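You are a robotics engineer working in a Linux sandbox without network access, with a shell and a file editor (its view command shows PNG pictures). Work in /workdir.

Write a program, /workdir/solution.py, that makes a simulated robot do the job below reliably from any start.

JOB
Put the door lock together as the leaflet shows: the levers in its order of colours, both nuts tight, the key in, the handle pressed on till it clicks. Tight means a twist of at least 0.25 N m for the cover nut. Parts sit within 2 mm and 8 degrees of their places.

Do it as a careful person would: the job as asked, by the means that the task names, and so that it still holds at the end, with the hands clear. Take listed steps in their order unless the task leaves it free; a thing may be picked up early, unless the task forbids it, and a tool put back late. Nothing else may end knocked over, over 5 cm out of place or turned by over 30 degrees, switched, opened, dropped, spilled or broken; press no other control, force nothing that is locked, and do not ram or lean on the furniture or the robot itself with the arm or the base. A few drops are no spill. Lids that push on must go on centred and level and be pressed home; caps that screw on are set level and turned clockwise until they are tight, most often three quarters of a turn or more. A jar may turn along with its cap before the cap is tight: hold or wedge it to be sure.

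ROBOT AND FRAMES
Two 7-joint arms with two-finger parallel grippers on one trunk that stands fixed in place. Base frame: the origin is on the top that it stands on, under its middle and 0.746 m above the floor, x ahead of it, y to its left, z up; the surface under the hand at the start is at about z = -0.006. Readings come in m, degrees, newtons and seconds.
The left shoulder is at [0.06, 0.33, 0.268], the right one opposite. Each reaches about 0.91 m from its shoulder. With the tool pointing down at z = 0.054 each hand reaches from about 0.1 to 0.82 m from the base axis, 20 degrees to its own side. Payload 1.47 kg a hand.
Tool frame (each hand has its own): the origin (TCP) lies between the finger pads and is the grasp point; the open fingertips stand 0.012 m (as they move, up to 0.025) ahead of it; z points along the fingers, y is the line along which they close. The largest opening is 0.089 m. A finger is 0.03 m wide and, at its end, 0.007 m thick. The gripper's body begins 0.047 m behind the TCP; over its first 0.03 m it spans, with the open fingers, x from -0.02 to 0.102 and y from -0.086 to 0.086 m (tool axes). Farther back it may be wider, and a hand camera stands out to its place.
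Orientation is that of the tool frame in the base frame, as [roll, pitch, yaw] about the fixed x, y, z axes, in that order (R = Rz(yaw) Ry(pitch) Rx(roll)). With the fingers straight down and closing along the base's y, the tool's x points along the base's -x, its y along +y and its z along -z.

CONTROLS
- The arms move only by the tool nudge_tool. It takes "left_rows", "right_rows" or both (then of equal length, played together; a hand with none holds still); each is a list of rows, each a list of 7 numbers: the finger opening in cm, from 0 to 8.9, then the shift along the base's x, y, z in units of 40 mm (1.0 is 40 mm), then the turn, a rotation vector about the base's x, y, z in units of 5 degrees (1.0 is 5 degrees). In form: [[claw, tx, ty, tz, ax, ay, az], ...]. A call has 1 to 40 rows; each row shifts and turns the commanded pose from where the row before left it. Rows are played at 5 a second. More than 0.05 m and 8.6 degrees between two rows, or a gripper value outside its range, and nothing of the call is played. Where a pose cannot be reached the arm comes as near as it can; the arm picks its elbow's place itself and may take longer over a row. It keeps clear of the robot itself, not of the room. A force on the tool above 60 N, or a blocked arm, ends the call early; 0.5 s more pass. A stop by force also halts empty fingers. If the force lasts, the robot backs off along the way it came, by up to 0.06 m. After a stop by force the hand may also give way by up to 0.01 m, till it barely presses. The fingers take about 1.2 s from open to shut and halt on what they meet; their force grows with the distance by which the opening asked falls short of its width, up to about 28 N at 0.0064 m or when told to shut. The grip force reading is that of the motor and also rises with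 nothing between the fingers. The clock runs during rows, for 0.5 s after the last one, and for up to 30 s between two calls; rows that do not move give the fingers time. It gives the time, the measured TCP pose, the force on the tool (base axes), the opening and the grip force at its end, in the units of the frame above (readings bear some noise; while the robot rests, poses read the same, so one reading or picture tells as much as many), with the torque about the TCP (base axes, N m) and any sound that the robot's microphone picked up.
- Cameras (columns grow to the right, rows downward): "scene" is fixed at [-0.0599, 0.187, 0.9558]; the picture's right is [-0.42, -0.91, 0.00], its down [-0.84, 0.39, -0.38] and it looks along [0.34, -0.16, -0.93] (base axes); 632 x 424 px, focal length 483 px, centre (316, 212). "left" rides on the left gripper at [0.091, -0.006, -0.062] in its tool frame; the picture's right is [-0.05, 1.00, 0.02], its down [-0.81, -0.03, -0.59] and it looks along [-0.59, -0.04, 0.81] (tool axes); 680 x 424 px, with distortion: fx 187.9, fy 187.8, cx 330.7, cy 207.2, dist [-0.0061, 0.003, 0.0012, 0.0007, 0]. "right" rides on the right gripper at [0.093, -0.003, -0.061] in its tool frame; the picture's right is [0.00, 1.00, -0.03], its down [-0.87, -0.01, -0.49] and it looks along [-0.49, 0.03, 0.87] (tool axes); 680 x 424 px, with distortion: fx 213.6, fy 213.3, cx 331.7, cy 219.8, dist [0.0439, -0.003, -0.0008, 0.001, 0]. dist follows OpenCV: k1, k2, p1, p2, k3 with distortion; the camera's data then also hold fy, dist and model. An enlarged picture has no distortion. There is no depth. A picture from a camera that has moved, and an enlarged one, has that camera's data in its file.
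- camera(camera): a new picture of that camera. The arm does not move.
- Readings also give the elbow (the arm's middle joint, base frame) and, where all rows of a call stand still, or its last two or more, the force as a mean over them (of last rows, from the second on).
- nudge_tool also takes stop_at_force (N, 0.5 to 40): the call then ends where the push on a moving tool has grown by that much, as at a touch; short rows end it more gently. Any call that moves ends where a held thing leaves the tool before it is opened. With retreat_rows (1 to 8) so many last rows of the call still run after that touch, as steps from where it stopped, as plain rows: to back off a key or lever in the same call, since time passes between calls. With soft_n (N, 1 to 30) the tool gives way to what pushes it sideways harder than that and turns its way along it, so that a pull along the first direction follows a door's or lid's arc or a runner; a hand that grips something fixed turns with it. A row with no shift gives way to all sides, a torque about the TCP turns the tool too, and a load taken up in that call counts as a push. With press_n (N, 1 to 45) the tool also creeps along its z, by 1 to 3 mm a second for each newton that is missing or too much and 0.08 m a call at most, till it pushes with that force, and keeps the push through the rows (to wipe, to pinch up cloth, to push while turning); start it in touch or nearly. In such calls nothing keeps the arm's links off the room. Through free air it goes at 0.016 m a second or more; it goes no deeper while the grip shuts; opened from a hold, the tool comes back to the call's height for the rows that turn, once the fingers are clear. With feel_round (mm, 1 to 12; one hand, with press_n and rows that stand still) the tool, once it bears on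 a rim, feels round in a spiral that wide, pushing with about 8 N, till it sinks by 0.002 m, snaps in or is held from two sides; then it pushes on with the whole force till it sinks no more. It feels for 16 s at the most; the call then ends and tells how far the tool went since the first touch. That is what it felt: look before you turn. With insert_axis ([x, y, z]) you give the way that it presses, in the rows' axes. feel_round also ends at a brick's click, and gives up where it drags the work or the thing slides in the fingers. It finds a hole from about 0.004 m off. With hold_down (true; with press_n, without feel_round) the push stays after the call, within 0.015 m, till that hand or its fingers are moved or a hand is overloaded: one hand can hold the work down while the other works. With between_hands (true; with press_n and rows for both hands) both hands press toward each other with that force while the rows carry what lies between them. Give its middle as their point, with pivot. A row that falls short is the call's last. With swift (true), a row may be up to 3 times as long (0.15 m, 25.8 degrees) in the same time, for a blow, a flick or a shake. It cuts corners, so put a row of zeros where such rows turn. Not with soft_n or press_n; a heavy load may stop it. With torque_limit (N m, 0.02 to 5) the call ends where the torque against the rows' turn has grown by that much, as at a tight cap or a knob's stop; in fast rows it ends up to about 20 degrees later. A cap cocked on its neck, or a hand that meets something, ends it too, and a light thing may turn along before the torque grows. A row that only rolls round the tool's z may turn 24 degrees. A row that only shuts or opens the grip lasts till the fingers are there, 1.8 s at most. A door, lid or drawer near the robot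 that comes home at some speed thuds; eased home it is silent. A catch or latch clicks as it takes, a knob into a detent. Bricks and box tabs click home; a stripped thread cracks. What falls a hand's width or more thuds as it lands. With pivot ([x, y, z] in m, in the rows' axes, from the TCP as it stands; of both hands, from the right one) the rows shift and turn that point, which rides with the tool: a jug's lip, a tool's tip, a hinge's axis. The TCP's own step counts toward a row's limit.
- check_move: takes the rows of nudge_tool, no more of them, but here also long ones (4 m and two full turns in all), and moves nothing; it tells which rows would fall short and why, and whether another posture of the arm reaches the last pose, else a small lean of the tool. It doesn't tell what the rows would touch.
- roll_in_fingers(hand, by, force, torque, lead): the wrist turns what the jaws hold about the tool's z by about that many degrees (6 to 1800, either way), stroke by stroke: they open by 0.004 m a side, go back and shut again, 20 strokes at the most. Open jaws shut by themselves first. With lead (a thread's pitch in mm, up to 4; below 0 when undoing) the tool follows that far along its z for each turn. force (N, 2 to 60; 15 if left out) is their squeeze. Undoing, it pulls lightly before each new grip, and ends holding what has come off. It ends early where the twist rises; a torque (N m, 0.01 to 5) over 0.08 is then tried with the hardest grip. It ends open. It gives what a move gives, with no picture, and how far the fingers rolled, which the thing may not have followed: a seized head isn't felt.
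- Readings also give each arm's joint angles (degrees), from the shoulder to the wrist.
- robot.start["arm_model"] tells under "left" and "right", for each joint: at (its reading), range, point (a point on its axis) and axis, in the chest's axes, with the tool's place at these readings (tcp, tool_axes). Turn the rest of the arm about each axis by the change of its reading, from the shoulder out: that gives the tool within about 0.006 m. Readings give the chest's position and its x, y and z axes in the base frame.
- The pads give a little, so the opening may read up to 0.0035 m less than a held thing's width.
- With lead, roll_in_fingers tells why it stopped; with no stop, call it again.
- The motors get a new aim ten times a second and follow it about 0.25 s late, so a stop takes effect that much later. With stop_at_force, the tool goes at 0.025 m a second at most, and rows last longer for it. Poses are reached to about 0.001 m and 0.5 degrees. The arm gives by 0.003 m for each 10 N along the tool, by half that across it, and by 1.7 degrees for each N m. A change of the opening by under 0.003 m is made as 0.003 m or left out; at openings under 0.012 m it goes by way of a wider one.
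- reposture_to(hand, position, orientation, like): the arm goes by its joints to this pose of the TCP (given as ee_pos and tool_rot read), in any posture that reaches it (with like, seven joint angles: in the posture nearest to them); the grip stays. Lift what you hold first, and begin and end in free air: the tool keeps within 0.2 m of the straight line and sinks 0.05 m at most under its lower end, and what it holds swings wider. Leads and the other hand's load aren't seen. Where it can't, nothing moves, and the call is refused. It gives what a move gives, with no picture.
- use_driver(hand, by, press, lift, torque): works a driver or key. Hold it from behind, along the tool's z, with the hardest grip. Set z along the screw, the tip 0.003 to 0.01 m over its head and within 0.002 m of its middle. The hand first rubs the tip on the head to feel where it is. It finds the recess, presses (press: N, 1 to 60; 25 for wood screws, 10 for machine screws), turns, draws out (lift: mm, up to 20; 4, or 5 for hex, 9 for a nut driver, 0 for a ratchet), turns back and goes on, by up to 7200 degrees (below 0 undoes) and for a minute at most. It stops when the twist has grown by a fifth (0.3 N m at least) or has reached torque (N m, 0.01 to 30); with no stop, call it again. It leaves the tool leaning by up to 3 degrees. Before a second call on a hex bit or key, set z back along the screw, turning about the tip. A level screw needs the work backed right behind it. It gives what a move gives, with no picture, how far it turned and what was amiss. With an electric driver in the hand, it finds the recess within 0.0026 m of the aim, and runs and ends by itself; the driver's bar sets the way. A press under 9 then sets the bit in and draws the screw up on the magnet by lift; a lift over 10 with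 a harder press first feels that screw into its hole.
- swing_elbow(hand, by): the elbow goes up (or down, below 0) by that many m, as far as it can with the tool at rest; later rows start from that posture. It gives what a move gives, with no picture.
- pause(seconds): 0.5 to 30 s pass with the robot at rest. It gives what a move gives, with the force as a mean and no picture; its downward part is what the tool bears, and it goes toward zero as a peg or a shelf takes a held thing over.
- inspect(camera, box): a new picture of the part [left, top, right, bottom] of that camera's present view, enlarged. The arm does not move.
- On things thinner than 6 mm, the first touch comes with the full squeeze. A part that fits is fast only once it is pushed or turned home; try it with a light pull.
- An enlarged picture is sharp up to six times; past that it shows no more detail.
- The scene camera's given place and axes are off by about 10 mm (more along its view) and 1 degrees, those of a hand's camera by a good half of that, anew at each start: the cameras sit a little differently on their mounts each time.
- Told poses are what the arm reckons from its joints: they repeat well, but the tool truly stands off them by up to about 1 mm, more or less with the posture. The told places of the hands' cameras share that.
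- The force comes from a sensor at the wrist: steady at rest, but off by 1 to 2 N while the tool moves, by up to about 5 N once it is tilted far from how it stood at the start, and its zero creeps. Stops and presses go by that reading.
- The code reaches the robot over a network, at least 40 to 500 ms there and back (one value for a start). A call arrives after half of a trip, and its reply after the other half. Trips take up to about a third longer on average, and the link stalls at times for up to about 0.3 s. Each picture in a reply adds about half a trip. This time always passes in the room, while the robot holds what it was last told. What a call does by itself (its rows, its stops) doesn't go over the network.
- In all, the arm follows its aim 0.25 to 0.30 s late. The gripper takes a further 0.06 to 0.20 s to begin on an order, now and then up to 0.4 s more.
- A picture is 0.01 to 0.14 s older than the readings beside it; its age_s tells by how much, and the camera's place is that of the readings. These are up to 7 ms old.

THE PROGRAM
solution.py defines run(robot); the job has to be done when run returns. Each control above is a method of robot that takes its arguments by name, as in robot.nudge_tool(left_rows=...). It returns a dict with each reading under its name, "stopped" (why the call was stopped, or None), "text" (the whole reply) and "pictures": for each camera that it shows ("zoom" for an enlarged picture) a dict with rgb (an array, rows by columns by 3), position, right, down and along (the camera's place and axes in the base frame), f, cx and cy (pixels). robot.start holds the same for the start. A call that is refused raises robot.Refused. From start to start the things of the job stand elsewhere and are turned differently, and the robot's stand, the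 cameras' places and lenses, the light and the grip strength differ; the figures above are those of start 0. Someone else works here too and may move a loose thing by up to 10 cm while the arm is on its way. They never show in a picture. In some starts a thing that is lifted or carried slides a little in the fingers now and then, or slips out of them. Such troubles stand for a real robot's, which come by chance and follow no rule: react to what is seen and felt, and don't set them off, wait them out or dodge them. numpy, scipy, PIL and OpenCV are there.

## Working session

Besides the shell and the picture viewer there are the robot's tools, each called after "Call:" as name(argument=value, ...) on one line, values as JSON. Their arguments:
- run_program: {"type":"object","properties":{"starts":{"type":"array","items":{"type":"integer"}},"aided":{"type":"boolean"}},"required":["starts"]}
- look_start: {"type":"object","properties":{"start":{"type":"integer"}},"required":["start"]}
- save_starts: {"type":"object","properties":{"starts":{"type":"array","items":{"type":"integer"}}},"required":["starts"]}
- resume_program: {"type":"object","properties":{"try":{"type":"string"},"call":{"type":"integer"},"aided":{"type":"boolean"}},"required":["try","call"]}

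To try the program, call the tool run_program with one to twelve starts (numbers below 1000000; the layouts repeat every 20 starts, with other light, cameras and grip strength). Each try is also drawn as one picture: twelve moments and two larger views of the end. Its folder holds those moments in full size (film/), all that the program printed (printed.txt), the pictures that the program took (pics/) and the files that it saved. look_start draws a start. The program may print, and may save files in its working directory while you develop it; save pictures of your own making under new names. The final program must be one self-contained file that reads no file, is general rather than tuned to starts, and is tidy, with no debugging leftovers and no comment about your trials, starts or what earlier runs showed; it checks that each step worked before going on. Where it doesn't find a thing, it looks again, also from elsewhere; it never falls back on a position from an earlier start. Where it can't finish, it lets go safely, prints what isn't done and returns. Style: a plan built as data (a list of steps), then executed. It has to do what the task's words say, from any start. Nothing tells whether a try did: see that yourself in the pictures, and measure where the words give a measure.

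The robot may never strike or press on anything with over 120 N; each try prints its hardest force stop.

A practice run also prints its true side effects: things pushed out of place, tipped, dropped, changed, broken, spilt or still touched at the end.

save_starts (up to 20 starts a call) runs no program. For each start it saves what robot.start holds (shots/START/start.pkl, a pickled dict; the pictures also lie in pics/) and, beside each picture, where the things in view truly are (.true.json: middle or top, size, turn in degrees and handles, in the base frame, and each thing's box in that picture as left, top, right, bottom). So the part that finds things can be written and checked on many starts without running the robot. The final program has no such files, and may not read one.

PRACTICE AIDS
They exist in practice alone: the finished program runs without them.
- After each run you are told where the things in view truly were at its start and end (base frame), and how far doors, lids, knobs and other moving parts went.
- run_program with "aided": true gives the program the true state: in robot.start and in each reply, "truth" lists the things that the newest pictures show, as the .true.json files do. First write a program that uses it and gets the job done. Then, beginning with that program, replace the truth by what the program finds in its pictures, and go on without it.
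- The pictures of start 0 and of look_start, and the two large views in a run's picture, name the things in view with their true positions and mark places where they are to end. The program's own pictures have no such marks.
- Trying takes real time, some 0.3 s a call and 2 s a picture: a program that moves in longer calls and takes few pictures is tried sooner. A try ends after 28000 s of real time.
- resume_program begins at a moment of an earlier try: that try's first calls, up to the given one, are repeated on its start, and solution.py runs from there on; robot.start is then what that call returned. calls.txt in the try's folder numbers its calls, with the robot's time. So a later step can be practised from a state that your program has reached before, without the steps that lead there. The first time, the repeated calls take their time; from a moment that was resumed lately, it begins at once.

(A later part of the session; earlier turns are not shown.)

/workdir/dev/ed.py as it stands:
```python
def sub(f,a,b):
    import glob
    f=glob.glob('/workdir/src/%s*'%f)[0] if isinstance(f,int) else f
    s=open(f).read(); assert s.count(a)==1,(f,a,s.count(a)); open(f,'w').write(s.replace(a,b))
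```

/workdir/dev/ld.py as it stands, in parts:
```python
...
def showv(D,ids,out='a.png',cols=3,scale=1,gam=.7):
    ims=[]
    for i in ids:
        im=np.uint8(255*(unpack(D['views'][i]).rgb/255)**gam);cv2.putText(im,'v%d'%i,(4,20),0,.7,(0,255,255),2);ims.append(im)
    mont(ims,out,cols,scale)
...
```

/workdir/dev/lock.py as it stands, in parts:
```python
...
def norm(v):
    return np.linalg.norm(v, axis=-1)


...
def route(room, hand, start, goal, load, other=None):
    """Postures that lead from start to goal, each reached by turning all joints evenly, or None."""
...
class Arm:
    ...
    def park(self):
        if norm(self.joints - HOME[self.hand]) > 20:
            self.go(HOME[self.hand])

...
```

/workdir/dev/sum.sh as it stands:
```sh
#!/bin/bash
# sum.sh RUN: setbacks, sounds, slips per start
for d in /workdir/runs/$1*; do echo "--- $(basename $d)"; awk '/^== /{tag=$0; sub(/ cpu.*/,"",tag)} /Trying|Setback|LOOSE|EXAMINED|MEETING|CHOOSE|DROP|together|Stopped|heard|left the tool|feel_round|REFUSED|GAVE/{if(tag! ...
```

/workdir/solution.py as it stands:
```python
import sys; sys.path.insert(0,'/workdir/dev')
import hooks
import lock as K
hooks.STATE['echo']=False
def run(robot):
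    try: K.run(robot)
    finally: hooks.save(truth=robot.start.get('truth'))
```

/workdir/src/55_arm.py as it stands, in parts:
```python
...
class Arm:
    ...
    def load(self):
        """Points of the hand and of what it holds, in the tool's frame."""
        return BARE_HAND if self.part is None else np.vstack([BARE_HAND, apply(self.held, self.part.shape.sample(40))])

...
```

```bash
cd /workdir/dev; python - <<'E'
from ed import sub
sub(55,'''    def go(self, goal):
        """Goes to a posture through free air; one that it cannot get to is shunned from then on."""
        stations, self.station = route(self.room, self.hand, self.joints, goal, self.load, self.other.spheres), goal
''','''    def way_to(self, goal):
        return route(self.room, self.hand, self.joints, goal, self.load, self.other.spheres)

    def go(self, goal):
        """Goes to a posture through free air; one that it cannot get to is shunned from then on."""
        stations, self.station = self.way_to(goal), goal
''')
sub(55,'''    def park(self):
        if norm(self.joints - HOME[self.hand]) > 20:
            self.go(HOME[self.hand])
''','''    def park(self):
        """Goes home; if the other arm bars the way, that one goes first."""
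        if norm(self.joints - HOME[self.hand]) > 20:
            for arm in [self] if self.way_to(HOME[self.hand]) else [self.other, self]:
                arm.go(HOME[arm.hand])
''')
E
./sum.sh 065_start144 200 | head -60; cat ../src/35_*.py | sed -n 1,100p
```

```text
--- 065_start144
== set_in latch bolt call 51
PRINT Setback: the latch bolt is not where it should be.
   EXAMINED latch bolt at [512.  60.   5.] -> 0.66 [511.9  59.8   5.5] up [-0.  0.  1.] low 1.3 v44 5s
== set_in first lever call 192
   #208 t344 r nudge [210.3 256.1 120. ] g0.0 F [0.3 0.1 0. ]  stopped in row 4 (right hand): the held thing left the tool; the commanded pose is now the measured one
PRINT Setback: the right hand did not get there: stopped in row 4 (right hand): the held thing left the tool; the commanded pose is now the measured one.
   EXAMINED first lever at [214. 238.  12.] -> 0.91 [214.6 237.5  11.3] up [0. 0. 1.] low 15.1 v92 6s
   LOOSE first lever [-203.93  -60.1     8.08    0.09   -0.14 -170.98]
   CHOOSE right [42.  0.  0.  0.  0.  0.] lean 0 w 25.3 cost 0  room 20.0 at [220. 215.  10.   0.  -0. 103.] v93 2s
   #246 t423 r nudge [300.7 -27.3  26.8] g24.0 F [0.  2.7 2. ] {'press_n': 5, 'insert_axis': [0, 0, -1], 'feel_round': 3} the right tool went since the first touch: [0.0026, -0.0007, 0.0]
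== set_in second lever call 252
   #276 t464 r nudge [300.9 -26.9  29.3] g24.0 F [-0.1  0.2  0.1] {'press_n': 5, 'insert_axis': [0, 0, -1], 'feel_round': 3} the right tool went since the first touch: [0.0, -0.0003, -0.0137] stopped 
== set_in third lever call 282
   #296 t493 r repos [301.3 -21.7 125.5] g0.0 F [-0.4  0.2 -0.2] [ 34.  -7.  18. 142.   3.  43. -43.] cl34  heard: thud stopped (right hand): the held thing left the tool; the commanded pose is now th
PRINT Setback: the right arm was stopped: stopped (right hand): the held thing left the tool; the commanded pose is now the measured one.
   EXAMINED third lever at [275. -11.   4.] -> 0.67 [274.9 -11.2   2.7] up [ 0. -0.  1.] low 6.4 v124 9s
   LOOSE third lever [  2.75 -24.97  -6.02  -0.04  -0.16   1.68]
   CHOOSE left [ 42.   0.   0.   0.   0. 180.] lean -45 w 25.3 cost 14  room -3.0 at [273.  12.   1.  -0.  -0. -86.] v125 10s
PRINT Setback: the hand met something over the third lever.
   LOOSE third lever [  2.26 -25.67  -5.94  -0.04  -0.16   1.71]
   CHOOSE left [ 42.   0.   0.   0.   0. 180.] lean -45 w 25.3 cost 14  room -2.8 at [272.  12.   1.  -0.  -0. -85.] v126 11s
PRINT Setback: the fingers met something beside the third lever.
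   EXAMINED case at [310.   7.  15.] -> 0.49 [310.5   6.8  15.7] up [-0.  0.  1.] low 0.8 v134 8s
   EXAMINED third lever at [275. -12.   4.] -> 0.64 [275.8 -11.1   2.8] up [ 0. -0.  1.] low 6.6 v153 9s
   LOOSE third lever [  2.39 -24.5   -6.2   -0.03  -0.23   1.41]
   EXAMINED case at [310.   8.  14.] -> 0.50 [310.4   6.9  15.3] up [-0.  0.  1.] low 0.4 v161 8s
   EXAMINED third lever at [276. -13.   4.] -> 0.72 [276.3 -12.3   2.8] up [ 0. -0.  1.] low 6.6 v172 9s
   CHOOSE left [ 42.   0.   0.   0.   0. 180.] lean -45 w 25.3 cost 14  room -3.3 at [274.  11.   1.  -0.   0. -85.] v173 19s
PRINT Setback: the hand met something over the third lever.
   LOOSE third lever [  3.04 -24.28  -5.84  -0.04  -0.09   1.  ]
   CHOOSE left [ 42.   0.   0.   0.   0. 180.] lean -45 w 25.3 cost 14  room -3.2 at [274.  11.   1.  -0.  -0. -85.] v174 20s
PRINT Setback: the fingers met something beside the third lever.
   EXAMINED case at [311.   7.  15.] -> 0.52 [312.2   6.7  15.3] up [-0. -0.  1.] low 0.4 v182 8s
   EXAMINED third lever at [278. -13.   4.] -> 0.67 [278.4 -12.5   2.7] up [ 0. -0.  1.] low 6.6 v189 9s
   LOOSE third lever [  3.51 -23.68  -5.87  -0.01  -0.11   1.13]
   EXAMINED case at [311.   8.  14.] -> 0.49 [312.2   6.9  15.4] up [-0. -0.  1.] low 0.6 v197 8s
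   EXAMINED third lever at [278. -14.   4.] -> 0.67 [278.6 -13.6   3.4] up [-0. -0.  1.] low 7.2 v212 9s
   CHOOSE left [ 16.  -0.   0.  -0.  -0. 180.] lean 0.0 w 24.9 cost 20 SPARE room -3.7 at [276.   9.   2.   0.   0. -84.] v213 18s
PRINT Setback: the fingers met something beside the third lever.
   EXAMINED case at [312.   8.  14.] -> 0.49 [312.2   6.7  15.6] up [-0. -0.  1.] low 0.8 v221 8s
   EXAMINED third lever at [278. -14.   4.] -> 0.64 [278.5 -13.3   2.7] up [ 0. -0.  1.] low 6.4 v236 10s
   LOOSE third lever [  4.13 -23.94  -6.27  -0.08  -0.17   1.53]
   EXAMINED case at [312.   9.  14.] -> 0.52 [312.6   6.8  15.3] up [-0. -0.  1.] low 0.4 v244 8s
   EXAMINED third lever at [278. -14.   4.] -> 0.67 [278.8 -14.1   3.6] up [ 0. -0.  1.] low 7.4 v251 9s
   CHOOSE left [  10.   -0.    0.   -0.    0. -180.] lean 0.0 w 24.8 cost 18 SPARE room -3.8 at [277.   9.   2.  -0.  -0. -84.] v252 13s
PRINT Setback: the fingers met something beside the third lever.
   EXAMINED case at [312.   8.  14.] -> 0.48 [312.5   6.7  15.5] up [-0. -0.  1.] low 0.7 v260 8s
   EXAMINED third lever at [279. -14.   4.] -> 0.71 [278.7 -14.    3. ] up [-0. -0.  1.] low 6.8 v279 9s
   LOOSE third lever [  4.79 -24.04  -5.74  -0.04  -0.02   1.54]
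   EXAMINED case at [312.   8.  14.] -> 0.50 [312.3   6.9  15. ] up [-0. -0.  1.] low 0.2 v287 8s
   EXAMINED third lever at [279. -15.   4.] -> 0.69 [278.9 -14.6   2.9] up [ 0. -0.  1.] low 6.8 v298 9s
   CHOOSE left [ 10.  -0.   0.   0.   0. 180.] lean 0.0 w 24.8 cost 18 SPARE room -3.7 at [277.   8.   2.  -0.   0. -84.] v299 13s
PRINT Setback: the fingers met something beside the third lever.
   EXAMINED case at [312.   8.  14.] -> 0.48 [312.5   6.8  15.7] up [-0. -0.  1.] low 0.8 v307 8s
   EXAMINED third lever at [279. -14.   4.] -> 0.70 [279.  -14.6   3.1] up [0. 0. 1.] low 6.9 v326 9s
   LOOSE third lever [  5.58 -23.7   -5.85   0.05  -0.14   1.45]
   EXAMINED case at [312.   6.  15.] -> 0.52 [312.6   6.4  14.3] up [ 0. -0.  1.] low -0.7 v334 7s
   EXAMINED third lever at [279. -16.   4.] -> 0.72 [279.1 -15.2   3. ] up [0. 0. 1.] low 6.8 v341 9s
   CHOOSE left [ 10.  -0.   0.   0.  -0. 180.] lean 0.0 w 24.8 cost 18 SPARE room -3.7 at [277.   8.   2.  -0.  -0. -84.] v342 12s
# ---------------------------------------------------------------- the hand and the lock's parts, at nominal size

FLOOR, RIM, LID = 2.73, 24.57, 27.5
HUB, PIVOT, KEYWAY = (-50.23, 7.74), (-9.57, -11.64), (17.5, -34.3)
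STUDS = (-17.32, 23.23), (55.32, -37.83)
STUMP = (-21.23, 0.0)
LEVER_THICKNESS = 2.75
THREAD = 6.3
STAND_TOP, HANDLE_TOP, SPRING_RADIUS = 20.7, 53.65, 5.65
LEAFLET_SLOPE = rotation(0, 60)
LEAFLET_LABELS = (103.6, 240.3), (173.9, 240.3), (-178.6, 147.9), (-108.4, 147.9)


def fingertip(gap):
    """How far the fingertips stand ahead of the tool's origin at this opening."""
    return np.sqrt(55 ** 2 - (gap / 2 - 8.935) ** 2) - 30.04


@functools.lru_cache
def draw_fingers(gap):
    finger = (prism(rounded(1.4, 38.8, -14.6, 14.6, 2.85), 0, 2.05)
              + prism(rounded(0, 40, -15.85, 15.85, 4), 2.05, 7, skip=range(4, 11))
              + solid([rectangle(17, 50, -11, 11)], 7, 12.7) + solid([rectangle(37, 80, -19, 19)], 2, 24))
    finger = finger.moved(pose(0, gap / 2, fingertip(gap), 90) @ rotation(1, 90))
    return finger + finger.moved(pose(yaw=180))


@functools.lru_cache(1000)
def hand_boxes(gap):
    """Low and high corners of the boxes that enclose the hand's half on the side of positive y."""
    tip, y = fingertip(gap), gap / 2
    wedge = [[(-16, y, tip - 50), (16, y + 7.7 + 0.45 * up, tip - up)] for up in range(0, 36, 3)]
    return np.array(wedge + [[(-20, y, tip - 50), (20, y + 24, tip - 34)], [(-20, 0, -80), (20, y + 42, tip - 50)],
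                             [(-20, 0, -100), (102, 45, -47)]])


def leeway(tool, gap, points):
    """How near the hand comes to the points."""
    points = apply(inv(tool), points)
    points[:, 1] = np.abs(points[:, 1])
    near = points[box_distance(points, (-20, 0, -100), (102, gap / 2 + 42, 25)) < 20]
    return box_distance(near[:, None], *hand_boxes(gap).swapaxes(0, 1)).min(initial=20)


def draw_case():
    walls = [(-72.5, -50.3), (69.94, -50.3), (69.94, -47.6), (-69.8, -47.6), (-69.8, 47.6), (69.94, 47.6),
             (69.94, 50.3), (-72.5, 50.3)]
    shape = box(-72.5, 72.5, -50.3, 50.3, 0, FLOOR) + prism(walls, FLOOR, RIM, skip=(1, 5))
    for *outline, top in ((69.94, 72.5, -50.3, -26.98, RIM), (69.94, 72.5, 3.61, 19.53, RIM),
                          (69.94, 72.5, 42.46, 50.3, RIM), (-5.43, 3.92, 31.2, 35.0, 12.12),
                          (-5.43, 3.92, 42.37, 46.3, 12.12), (22.95, 27.04, 19.54, 32.58, 20.62),
                          (30.16, 53.25, 16.7, 19.9, 12.47), (30.16, 53.25, 32.5, 34.9, 12.47),
                          (30.16, 53.25, 19.9, 32.5, 8.42)):
        shape += box(*outline, FLOOR, top, 0.33)
    shape += turned([(12.79, FLOOR), (12.79, 8.32), (10.77, 8.32), (9.63, 7.11), (9.63, FLOOR)], *HUB)
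    shape += turned([(6.76, FLOOR), (6.76, 6.87), (5.29, 6.87), (3.33, 5.05), (3.33, FLOOR)], *KEYWAY)
    shape += turned([(2.92, FLOOR), (2.92, 22.39), (1.75, 24.44)], *PIVOT)
    shape += turned([(1.92, FLOOR), (1.92, 15.16), (0.97, 17.12)], -42.51, 30.02)
    for stud in STUDS:
        shape += turned([(4.26, FLOOR), (4.26, RIM), (2.93, RIM), (2.93, 37.78), (1.95, 39.45)], *stud)
    return shape


def draw_latch():
    head = [(0, -10.25), (6.76, -10.25), (6.76, -13.24), (12.47, -13.24), (12.47, -10.25), (18.06, -10.25),
            (29.63, 8.0), (29.63, 10.25), (12.47, 10.25), (12.47, 13.24), (6.76, 13.24), (6.76, 10.25), (0, 10.25)]
    return (prism(head, 0, 18.8, radius=0.4) + box(-117.6, 0, 5.04, 10.25, 0, 7.5, 0.3)
            + box(-117.6, -112.35, -5.6, 5.04, 0, 12.3, 0.3))


def draw_dead_bolt():
    tail = [(-72.5, -9.61), (-44.68, -9.61), (-41.74, -5.82), (-28.03, -5.82), (-25.16, -11.53), (0, -11.53),
            (0, 11.51), (-72.5, 11.51)]
    return (box(0, 33.5, -14.56, 14.56, 0, 19.1, 1.2) + prism(tail, 0, 3.45, [rectangle(-65.42, -47.76, -3.5, 3.5)])
            + turned([(2.25, 3.45), (2.25, 16.5), (1.17, 19.55)], *STUMP))


def draw_follower():
    hole = marking(rectangle(-4.15, 4.15, -4.15, 4.15), 0)
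    return (turned([(8.23, 0), (9.16, 1.07), (9.16, 23.68), (8.23, 24.75)]) + hole.moved(pose(z=24.75))
            + hole.moved(DOWN) + box(-3.78, 3.78, 8.5, 25.1, 6.2, 12.45, 1.0).weighted(2))


def draw_spring():
    turns = np.linspace(0, 10, 420)
    x = np.interp(turns, (0, 1.2, 8.8, 10), (-12.3, -11.26, 11.26, 12.3))
    coil = tube(np.c_[x, 4.8 * np.cos(2 * np.pi * turns), 4.8 * np.sin(2 * np.pi * turns)], 0.8).moved(rotation(0, 250))
    return coil + solid([disc(4.5)], -12, 12).moved(rotation(1, 90))


def draw_lever():
    """The belly and the gate differ from lever to lever, and are left out."""
    outline = [(-7.6, -6.7), (-2.8, -11.5), (13.53, -12.45), (20.25, -9.5), (34, -9.5), (40.8, -12.45),
               (51.2, -12.45), (53.15, 0), (51.2, 12.45), (-2.8, 11.5), (-7.6, 6.7)]
    holes = [rectangle(27, 33.5, -5.2, 4.45), rectangle(37.2, 44.7, -3.45, 3.45), disc(3.7, n=12)]
    return (prism(outline, 0, LEVER_THICKNESS, holes, skip=(2, 3, 4, 12, 18))
            + marking(rectangle(7.28, 24.7, -8.53, 10.85), LEVER_THICKNESS).weighted(0.5))


def draw_spacer():
```

```bash
cd /workdir/dev; export OMP_NUM_THREADS=1; grep -n "def way_to" ../src/55_arm.py; grep -n "" ../runs/065_start144/log.txt | sed -n '/#296 /,$p' | grep -v "fit[0-9]" | cut -c1-210 | sed -n 1,75p; python - <<'E'
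from ld import *
D=load(65,144)
showv(D,[122,123,124,125,126,127,151,152,153],cols=3,scale=.8)
E
```

```text
172:    def way_to(self, goal):
357:   #296 t493 r repos [301.3 -21.7 125.5] g0.0 F [-0.4  0.2 -0.2] [ 34.  -7.  18. 142.   3.  43. -43.] cl34  heard: thud stopped (right hand): the held thing left the tool; the commanded pose is now the meas
358:PRINT Setback: the right arm was stopped: stopped (right hand): the held thing left the tool; the commanded pose is now the measured one.
359:   #297 t494 r nudge [301.3 -21.6 125.5] g30.1 F [-0.2  0.1  0. ]  
360:   SEEK third lever 118
361:   #298 t496 r repos [351.3 -34.  363.8] g30.1 F [-0.4  0.3 -0.5] [ 13. -22.  37. 116. -11.  75. -28.] cl25  
362:   #299 t498 r repos [ 347.5 -144.   438.8] g30.1 F [ 0.2 -0.2  0.4] [  2. -24.  29. 102.  -2. 100. -27.] cl15  
363:   #300 t499 r repos [ 219.8 -331.7  578.3] g30.1 F [-0.1  0.4 -0.3] [-38. -35.  19.  80.  -0. 135.   2.] cl62  
364:   #301 t502 l repos [330.4  18.  185.3] g39.2 F [ 0.2  0.6 -0.2] [-52.   5.  19. 121. -32.  76. 132.] cl130  
365:   #302 t504 l nudge [330.3  18.  185.6] g88.3 F [ 0.3  0.5 -0.2]  
366:   cand third lever 0.76(273,11,2 y-85 t0) 0.68(272,11,-4 y-85 t0) 0.67(272,11,5 y-85 t179) 0.61(274,11,9 y-86 t0) 0.60(297,15,9 y-85 t0) 10s
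367:   #307 t517 l repos [369.6  10.  120.7] g88.3 F [0.  0.5 0.3] [-15.  18. -19. 116. -26.  68. 132.] cl128  
368:   #309 t518 l repos [278.4  48.7 120.7] g88.3 F [0.3 0.1 0.1] [-17.  10. -24. 126. -17.  74. 149.] cl129  
369:   #311 t520 l repos [278.8 -62.9 120.3] g88.3 F [0.1 0.4 0.1] [-25.  25. -27. 108. -14.  74. 136.] cl128  
370:   cand third lever 0.88(273,11,2 y-85 t0) 0.71(273,11,5 y-86 t179) 0.62(299,15,10 y-86 t0) 0.53(270,10,-5 y-84 t0) 0.52(300,16,18 y-85 t0) 1s
371:   cand third lever 0.72(272,11,2 y-85 t0) 0.64(274,10,-2 y-85 t179) 0.61(273,11,5 y-85 t179) 0.57(274,10,-4 y-85 t0) 0.51(270,13,13 y-85 t179) 1s
372:   cand third lever 0.75(272,11,1 y-85 t0) 0.61(270,9,13 y-85 t179) 0.61(274,12,-2 y-86 t179) 0.60(273,11,5 y-86 t179) 0.58(269,9,21 y-85 t179) 1s
387:   EXAMINED third lever at [275. -11.   4.] -> 0.67 [274.9 -11.2   2.7] up [ 0. -0.  1.] low 6.4 v124 9s
388:   LOOSE third lever [  2.75 -24.97  -6.02  -0.04  -0.16   1.68]
389:   CHOOSE left [ 42.   0.   0.   0.   0. 180.] lean -45 w 25.3 cost 14  room -3.0 at [273.  12.   1.  -0.  -0. -86.] v125 10s
390:   #313 t542 l repos [283.  -59.6 176.9] g88.3 F [0.  0.1 0.1] [-40.  25. -15.  94. -10.  93.  63.] cl109  
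391:   #314 t543 l repos [274.9 -42.1 296.1] g88.3 F [0.1 0.3 0.1] [-42.  18. -12.  84. -11. 110.  64.] cl119  
392:   #315 t548 l repos [277.5 -38.4 126.6] g88.3 F [0.3 0.2 0.1] [ -92.   38.   32.   91.   -0.   98. -153.] cl71  
394:   #317 t550 l nudge [277.5 -38.5 126.7] g28.8 F [0.3 0.2 0.1]  
395:   #318 t555 l nudge [276.1 -38.7  46.4] g29.1 F [-2.6  0.5  1.8] {'stop_at_force': 6} stopped in row 17 (left hand) TOUCH
396:PRINT Setback: the hand met something over the third lever.
397:   #319 t557 l nudge [277.4 -38.2 124. ] g28.8 F [ 0.2 -0.1  0.1]  
398:   LOOSE third lever [  2.26 -25.67  -5.94  -0.04  -0.16   1.71]
399:   CHOOSE left [ 42.   0.   0.   0.   0. 180.] lean -45 w 25.3 cost 14  room -2.8 at [272.  12.   1.  -0.  -0. -85.] v126 11s
400:   #320 t569 l repos [276.1 -37.2 126.8] g28.5 F [-0.2  0.1 -0.1] [ -93.   38.   33.   91.   -1.   97. -152.] cl69  
402:   #322 t570 l nudge [276.5 -37.6 126.9] g28.5 F [ 0.   0.1 -0.1]  
403:   #323 t574 l nudge [276.  -38.1  46.4] g29.1 F [-2.2  0.   3.6] {'stop_at_force': 6} 
405:   #325 t576 l pause [276.  -38.1  46.4] g29.1 F [-2.2  0.   3.4] {'seconds': 0.6} 
406:   #326 t577 l nudge [276.1 -37.7  34.9] g28.8 F [-0.5 -0.3  0.9] {'stop_at_force': 5} stopped in row 3 (left hand) TOUCH
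407:PRINT Setback: the fingers met something beside the third lever.
408:   #327 t579 l nudge [276.3 -37.6 124.3] g28.8 F [ 0.3  0.3 -0.2]  
409:   SEEK case 128
410:   #328 t581 l repos [313.7 -29.9 184.9] g28.5 F [ 0.1  0.1 -0.1] [ -93.   24.   35.   99.    6.   90. -148.] cl106  
411:   #329 t582 l nudge [313.9 -30.  184.9] g88.8 F [ 0.1  0.1 -0.1]  
412:   cand case 0.60(309,7,-5 y-86 t0) 0.34(309,1,-5 y-86 t0) 0.29(309,16,-5 y-86 t0) 0.25(308,21,-5 y-86 t0) 0.24(309,7,-5 y93 t0) 6s
413:   #334 t590 l repos [359.3 -26.1 120.6] g88.8 F [ 0.2 -0.1  0.2] [ -75.   20.   13.  113.   27.   68. -136.] cl98  
414:   #336 t594 l repos [296.5 350.6 594.4] g88.8 F [ 0.3 -0.1 -0.2] [  4. -20.   0.  70.   0. 130.  -0.] cl130  
415:   #337 t596 r repos [ 273.7 -230.7  577.2] g30.1 F [ 0.2 -0.1  0.1] [-24. -29.  38.  77.  -9. 128. -28.] cl60  
416:   #338 t598 r repos [ 351.3 -127.   461.1] g30.1 F [-0.2  0.2  0.4] [  2.  -9.  27.  85.   5. 114. -73.] cl16  
417:   #339 t599 r repos [392.  -69.8 310.9] g30.1 F [ 0.  -0.2  0.2] [   4.    2.   26.  101.   13.   94. -102.] cl20  
418:   #340 t601 r repos [326.9  54.6 128.7] g30.1 F [ 0.2 -0.5 -0.4] [  30.   22.   17.  108.   17.   72. -136.] cl86  
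419:   #341 t603 r nudge [326.7  54.2 128.2] g88.8 F [ 0.  -0.2  0.2]  
420:   #343 t605 r repos [363.  -11.1 389.3] g88.8 F [-0.3  0.3 -0.2] [ 16.  -1.  31.  91.   0.  96. -98.] cl42  
421:   #344 t607 r repos [ 275.  -232.5  449.5] g88.8 F [-0.1  0.2  0.2] [-11. -39.  21. 109.   8. 113. -63.] cl30  
422:   #345 t609 r repos [ 220.6 -331.   578.1] g88.8 F [-0.1  0.3 -0.1] [-38. -35.  20.  80.  -0. 135.   2.] cl64  
423:   #346 t613 l repos [306.3 -27.3 120. ] g88.8 F [ 0.1  0.3 -0.2] [-20.  13. -22. 124. -30.  62. 128.] cl128  
424:   cand case 0.56(309,7,-5 y-86 t0) 0.20(306,-7,-4 y93 t0) 0s
425:   cand case 0.59(311,6,-4 y-86 t0) 0.19(312,-9,-4 y93 t0) 0s
426:   cand case 0.54(310,6,-5 y-86 t0) 0.20(311,-8,-5 y93 t0) 0s
433:   EXAMINED case at [310.   7.  15.] -> 0.49 [310.5   6.8  15.7] up [-0.  0.  1.] low 0.8 v134 8s
434:   #348 t621 l repos [340.3  27.8 185.7] g88.8 F [ 0.1  0.4 -0.6] [-31.   5.  -1. 120. -29.  76. 132.] cl130  
435:   cand case 0.49(310,6,-5 y-86 t0) 0.28(309,12,-5 y-86 t0) 0.26(310,-1,-4 y-86 t0) 0.21(308,23,-5 y-86 t0) 0.19(309,6,-5 y93 t0) 11s
436:   #353 t634 l repos [455.6  40.  185.3] g88.8 F [ 0.4  0.4 -0.1] [-13.  12. -10. 114. -35.  66. 116.] cl130  
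437:   cand case 0.52(310,6,-5 y-86 t0) 0.29(309,12,-5 y-86 t0) 0.28(310,-2,-4 y-86 t0) 0.21(310,3,-5 y93 t0) 0.20(301,9,-5 y-95 t0) 15s
438:   #358 t652 l repos [365.1 163.5 185. ] g88.8 F [ 0.4  0.2 -0.4] [ -6. -10.  -4. 138. -34.  71. 128.] cl130  
439:   cand case 0.52(310,6,-5 y-86 t0) 0.30(310,1,-5 y-86 t0) 0.30(309,13,-6 y-86 t0) 0.24(309,19,-5 y-86 t0) 0.21(309,6,-5 y93 t0) 16s
440:   SEEK third lever 147
441:   #363 t671 l repos [311.1  -7.4 185.2] g88.8 F [ 0.1  0.5 -0.1] [-14.  16. -31. 108. -14.  85. 140.] cl130  
442:   cand third lever 0.87(273,11,2 y-85 t0) 0.79(272,11,5 y-85 t179) 0.78(297,15,3 y-84 t0) 0.78(273,11,-3 y-85 t0) 0.75(297,15,10 y-85 t0) 8s
443:   #368 t682 l repos [370.3   9.6 121.1] g88.8 F [0.  0.3 0.1] [-15.  18. -18. 116. -26.  68. 132.] cl129  
444:   #370 t683 l repos [279.5  48.1 120.8] g88.8 F [ 0.   0.  -0.2] [-17.  10. -23. 126. -17.  74. 149.] cl129  
445:   #372 t686 l repos [279.  -63.8 120.8] g88.8 F [-0.2  0.3  0. ] [-25.  24. -27. 108. -15.  74. 136.] cl129  
446:   cand third lever 0.88(274,11,2 y-85 t0) 0.70(274,11,5 y-86 t179) 0.65(298,15,13 y-84 t179) 0.54(271,10,-5 y-84 t0) 0.53(301,15,18 y-84 t0) 1s
447:   cand third lever 0.71(273,11,2 y-85 t0) 0.63(275,10,-2 y-84 t179) 0.58(275,10,-4 y-85 t0) 0.55(274,12,5 y-85 t179) 0.51(270,18,21 y-85 t179) 1s
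448:   cand third lever 0.75(273,11,1 y-85 t0) 0.60(271,9,13 y-85 t179) 0.59(272,11,5 y-85 t179) 0.58(275,12,-2 y-86 t179) 0.56(270,10,21 y-85 t179) 1s
463:   EXAMINED third lever at [275. -12.   4.] -> 0.64 [275.8 -11.1   2.8] up [ 0. -0.  1.] low 6.6 v153 9s
464:   LOOSE third lever [  2.39 -24.5   -6.2   -0.03  -0.23   1.41]
465:   #374 t704 l repos [272.6 -51.  163.4] g88.8 F [ 0.1  0.3 -0.4] [-24.  18. -28. 108. -14.  80. 135.] cl130  
466:   #375 t710 l repos [277.8  -3.5 126.2] g88.8 F [-0.1  0.   0. ] [ -60.   -5.    4.  140.    0.   44. -147.] cl130  
467:   #376 t712 l nudge [277.9  -3.5 126.1] g40.0 F [ 0.  -0.1  0. ]  
468:   #377 t713 l nudge [277.8  -2.9  67.9] g40.0 F [0.3 0.1 0. ]  
```

View /workdir/dev/a.png

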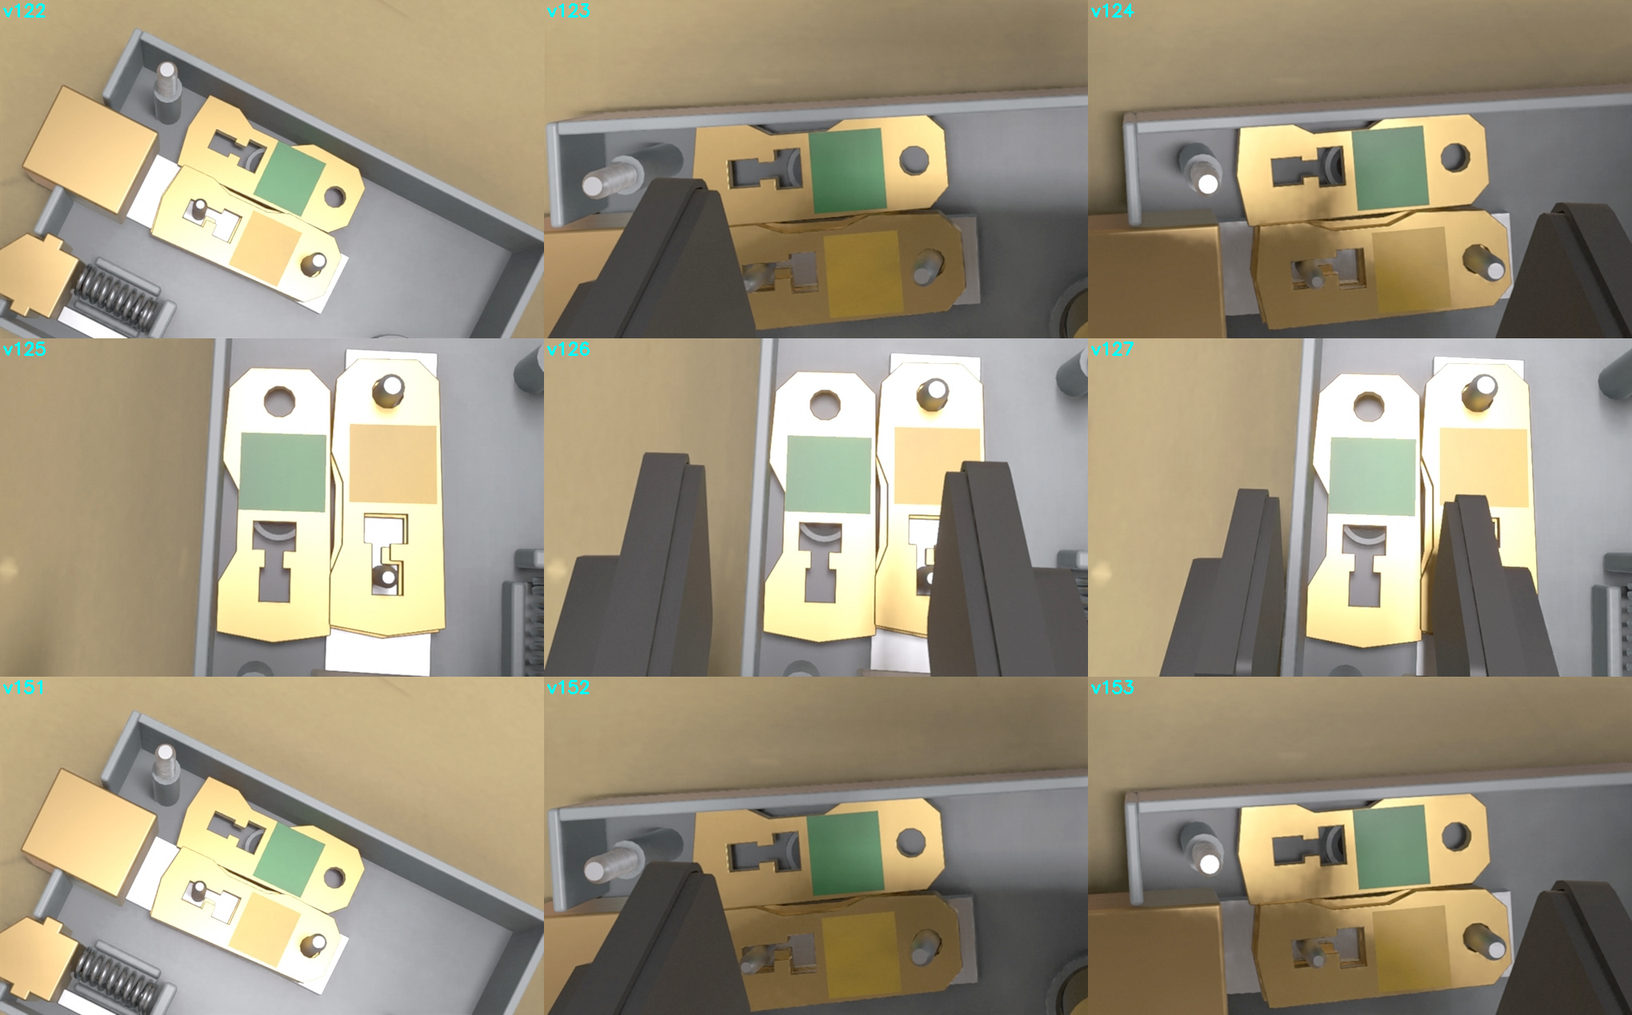

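```bash
cd /workdir/dev; export OMP_NUM_THREADS=1; grep -n "" ../runs/065_start144/log.txt | sed -n '/#377 /,$p' | grep -v "fit[0-9]" | cut -c1-210 | sed -n 1,10p; for s in 144 143; do echo $s; grep -n -B2 "'press_n': 5, 'insert_axis': \[0, 0, -1\]}" ../runs/065_start$s/log.txt | cut -c1-200; done; cat drop.sh
```

```text
468:   #377 t713 l nudge [277.8  -2.9  67.9] g40.0 F [0.3 0.1 0. ]  
470:   #379 t715 l nudge [277.7  -2.7  67.9] g0.0 F [0.1 0.  0. ]  
471:   #380 t717 l nudge [277.2  -3.1  42.3] g0.0 F [ 0.2  0.  -0.1] {'stop_at_force': 6} 
472:   #381 t721 l nudge [277.   -3.1  28.6] g0.0 F [0.  0.2 0.2] {'stop_at_force': 3} stopped in row 18 (left hand) TOUCH
473:   #382 t723 l nudge [277.6  -4.1  28.3] g0.0 F [-0.8  1.5  6.2] {'press_n': 5, 'insert_axis': [0, 0, -1]} 
474:   #383 t724 l nudge [276.8  -3.1  41.2] g0.0 F [ 0.3  0.  -0.3]  
475:   #384 t726 l nudge [276.8  -2.7 118.2] g0.0 F [ 0.2  0.1 -0.1]  
476:   SEEK case 155
477:   #385 t728 l repos [280.4 -14.6 185.2] g0.0 F [0.1 0.  0.3] [ -71.   -4.   -3.  133.   38.   64. -124.] cl70  
478:   #386 t730 l nudge [280.5 -14.7 185.4] g88.8 F [0.2 0.1 0.1]  
144
471-   #380 t717 l nudge [277.2  -3.1  42.3] g0.0 F [ 0.2  0.  -0.1] {'stop_at_force': 6} 
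472-   #381 t721 l nudge [277.   -3.1  28.6] g0.0 F [0.  0.2 0.2] {'stop_at_force': 3} stopped in row 18 (left hand) TOUCH
473:   #382 t723 l nudge [277.6  -4.1  28.3] g0.0 F [-0.8  1.5  6.2] {'press_n': 5, 'insert_axis': [0, 0, -1]} 
--
599-   #469 t954 l nudge [279.5  -4.3  42.3] g0.0 F [0.1 0.3 0.2] {'stop_at_force': 6} 
600-   #470 t959 l nudge [280.1  -4.5  28.6] g0.0 F [0.  0.2 0.6] {'stop_at_force': 3} stopped in row 19 (left hand) TOUCH
601:   #471 t961 l nudge [280.6  -5.5  28.7] g0.0 F [0.8 0.2 3.9] {'press_n': 5, 'insert_axis': [0, 0, -1]} 
--
726-   #569 t1203 l nudge [280.   -5.   42.1] g0.0 F [ 0.1 -0.3  0.1] {'stop_at_force': 6} 
727-   #570 t1207 l nudge [280.1  -4.9  28.5] g0.0 F [-0.3 -0.2  0.5] {'stop_at_force': 3} stopped in row 18 (left hand) TOUCH
728:   #571 t1209 l nudge [279.8  -5.8  28.4] g0.0 F [0.2 0.2 4. ] {'press_n': 5, 'insert_axis': [0, 0, -1]} 
--
852-   #665 t1441 l nudge [280.3  -5.   42.3] g0.0 F [-0.2 -0.1  0.4] {'stop_at_force': 6} 
853-   #666 t1445 l nudge [279.9  -5.7  28.5] g0.0 F [-0.4  0.   0.5] {'stop_at_force': 3} stopped in row 18 (left hand) TOUCH
854:   #667 t1447 l nudge [280.3  -6.2  28.3] g0.0 F [-1.3 -0.1  4.4] {'press_n': 5, 'insert_axis': [0, 0, -1]} 
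--
978-   #764 t1681 l nudge [280.4  -5.3  43.6] g0.0 F [-0.2 -0.2  0. ] {'stop_at_force': 6} 
979-   #765 t1685 l nudge [280.6  -5.9  28.3] g0.0 F [-0.1 -0.4  0.6] {'stop_at_force': 3} stopped in row 19 (left hand) TOUCH
980:   #766 t1687 l nudge [280.8  -6.3  28.3] g0.0 F [-1.  -0.5  4.6] {'press_n': 5, 'insert_axis': [0, 0, -1]} 
--
1093-   #843 t1871 l nudge [280.5 -13.8  43.5] g0.0 F [ 0.8 -0.7  2.9] {'stop_at_force': 6} 
1094-   #844 t1872 l nudge [280.  -13.4  43.5] g0.0 F [-0.2 -0.1  1.2] {'stop_at_force': 3} stopped in row 3 (left hand) TOUCH
1095:   #845 t1874 l nudge [280.5 -14.1  43.4] g0.0 F [-1.1  0.   4.5] {'press_n': 5, 'insert_axis': [0, 0, -1]} 
--
1227-   #959 t2156 l nudge [281.1 -13.6  43.6] g0.0 F [0.2 0.3 2.3] {'stop_at_force': 6} 
1228-   #960 t2157 l nudge [280.9 -13.7  43.6] g0.0 F [ 0.  -0.4  0.9] {'stop_at_force': 3} stopped in row 3 (left hand) TOUCH
1229:   #961 t2159 l nudge [281.3 -14.3  43.1] g0.0 F [-0.7  1.1  4.8] {'press_n': 5, 'insert_axis': [0, 0, -1]} 
--
1361-   #1075 t2444 l nudge [281.5 -13.5  43.8] g0.0 F [ 0.3 -0.4  0.7] {'stop_at_force': 6} 
1362-   #1076 t2445 l nudge [281.4 -13.5  43.8] g0.0 F [ 0.3 -0.2  0.8] {'stop_at_force': 3} stopped in row 3 (left hand) TOUCH
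1363:   #1077 t2447 l nudge [282.1 -13.7  41.2] g0.0 F [ 1.2 -1.   2.3] {'press_n': 5, 'insert_axis': [0, 0, -1]} 
143
1171-   #695 t1588 l nudge [278.   11.2  51.8] g0.0 F [ 0.  -0.7  0.3] {'stop_at_force': 6} 
1172-   #696 t1591 l nudge [278.   11.   41.1] g0.0 F [ 0.7 -1.2  0.1] {'stop_at_force': 3} stopped in row 14 (left hand) TOUCH
1173:   #697 t1593 l nudge [278.6  11.   38.2] g0.0 F [-0.7  0.5  5.5] {'press_n': 5, 'insert_axis': [0, 0, -1]} 
--
1424-   #814 t1912 l nudge [282.8   3.2  49.5] g0.0 F [ 0.4 -0.9  0.2] {'stop_at_force': 6} 
1425-   #815 t1915 l nudge [283.4   2.9  38.8] g0.0 F [ 0.3 -0.7  1.3] {'stop_at_force': 3} stopped in row 16 (left hand) TOUCH
1426:   #816 t1917 l nudge [283.7   2.7  38.4] g0.0 F [-0.2  0.4  4.9] {'press_n': 5, 'insert_axis': [0, 0, -1]} 
--
1531-   #882 t2069 l nudge [284.3  18.4  47.8] g0.0 F [ 0.4 -1.   0.3] {'stop_at_force': 6} 
1532-   #883 t2074 l nudge [284.3  17.6  34. ] g0.0 F [ 0.4 -0.8  0.8] {'stop_at_force': 3} stopped in row 19 (left hand) TOUCH
1533:   #884 t2076 l nudge [284.4  17.4  33.9] g0.0 F [ 0.1 -0.7  5.5] {'press_n': 5, 'insert_axis': [0, 0, -1]} 
#!/bin/bash
# drop.sh "name,name" "{'name':(tilt,height,where)}"
cat > /workdir/solution.py <<F
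import sys; sys.path.insert(0,'/workdir/dev')
import hooks
import lock as K
hooks.provoke($2)
def run(robot):
    try: K.execute(K.Bench(robot),[s for s in K.PLAN if s.part is None or s.part in '$1'.split(',') and s.action is not K.tighten])
    finally: hooks.save()
F
```

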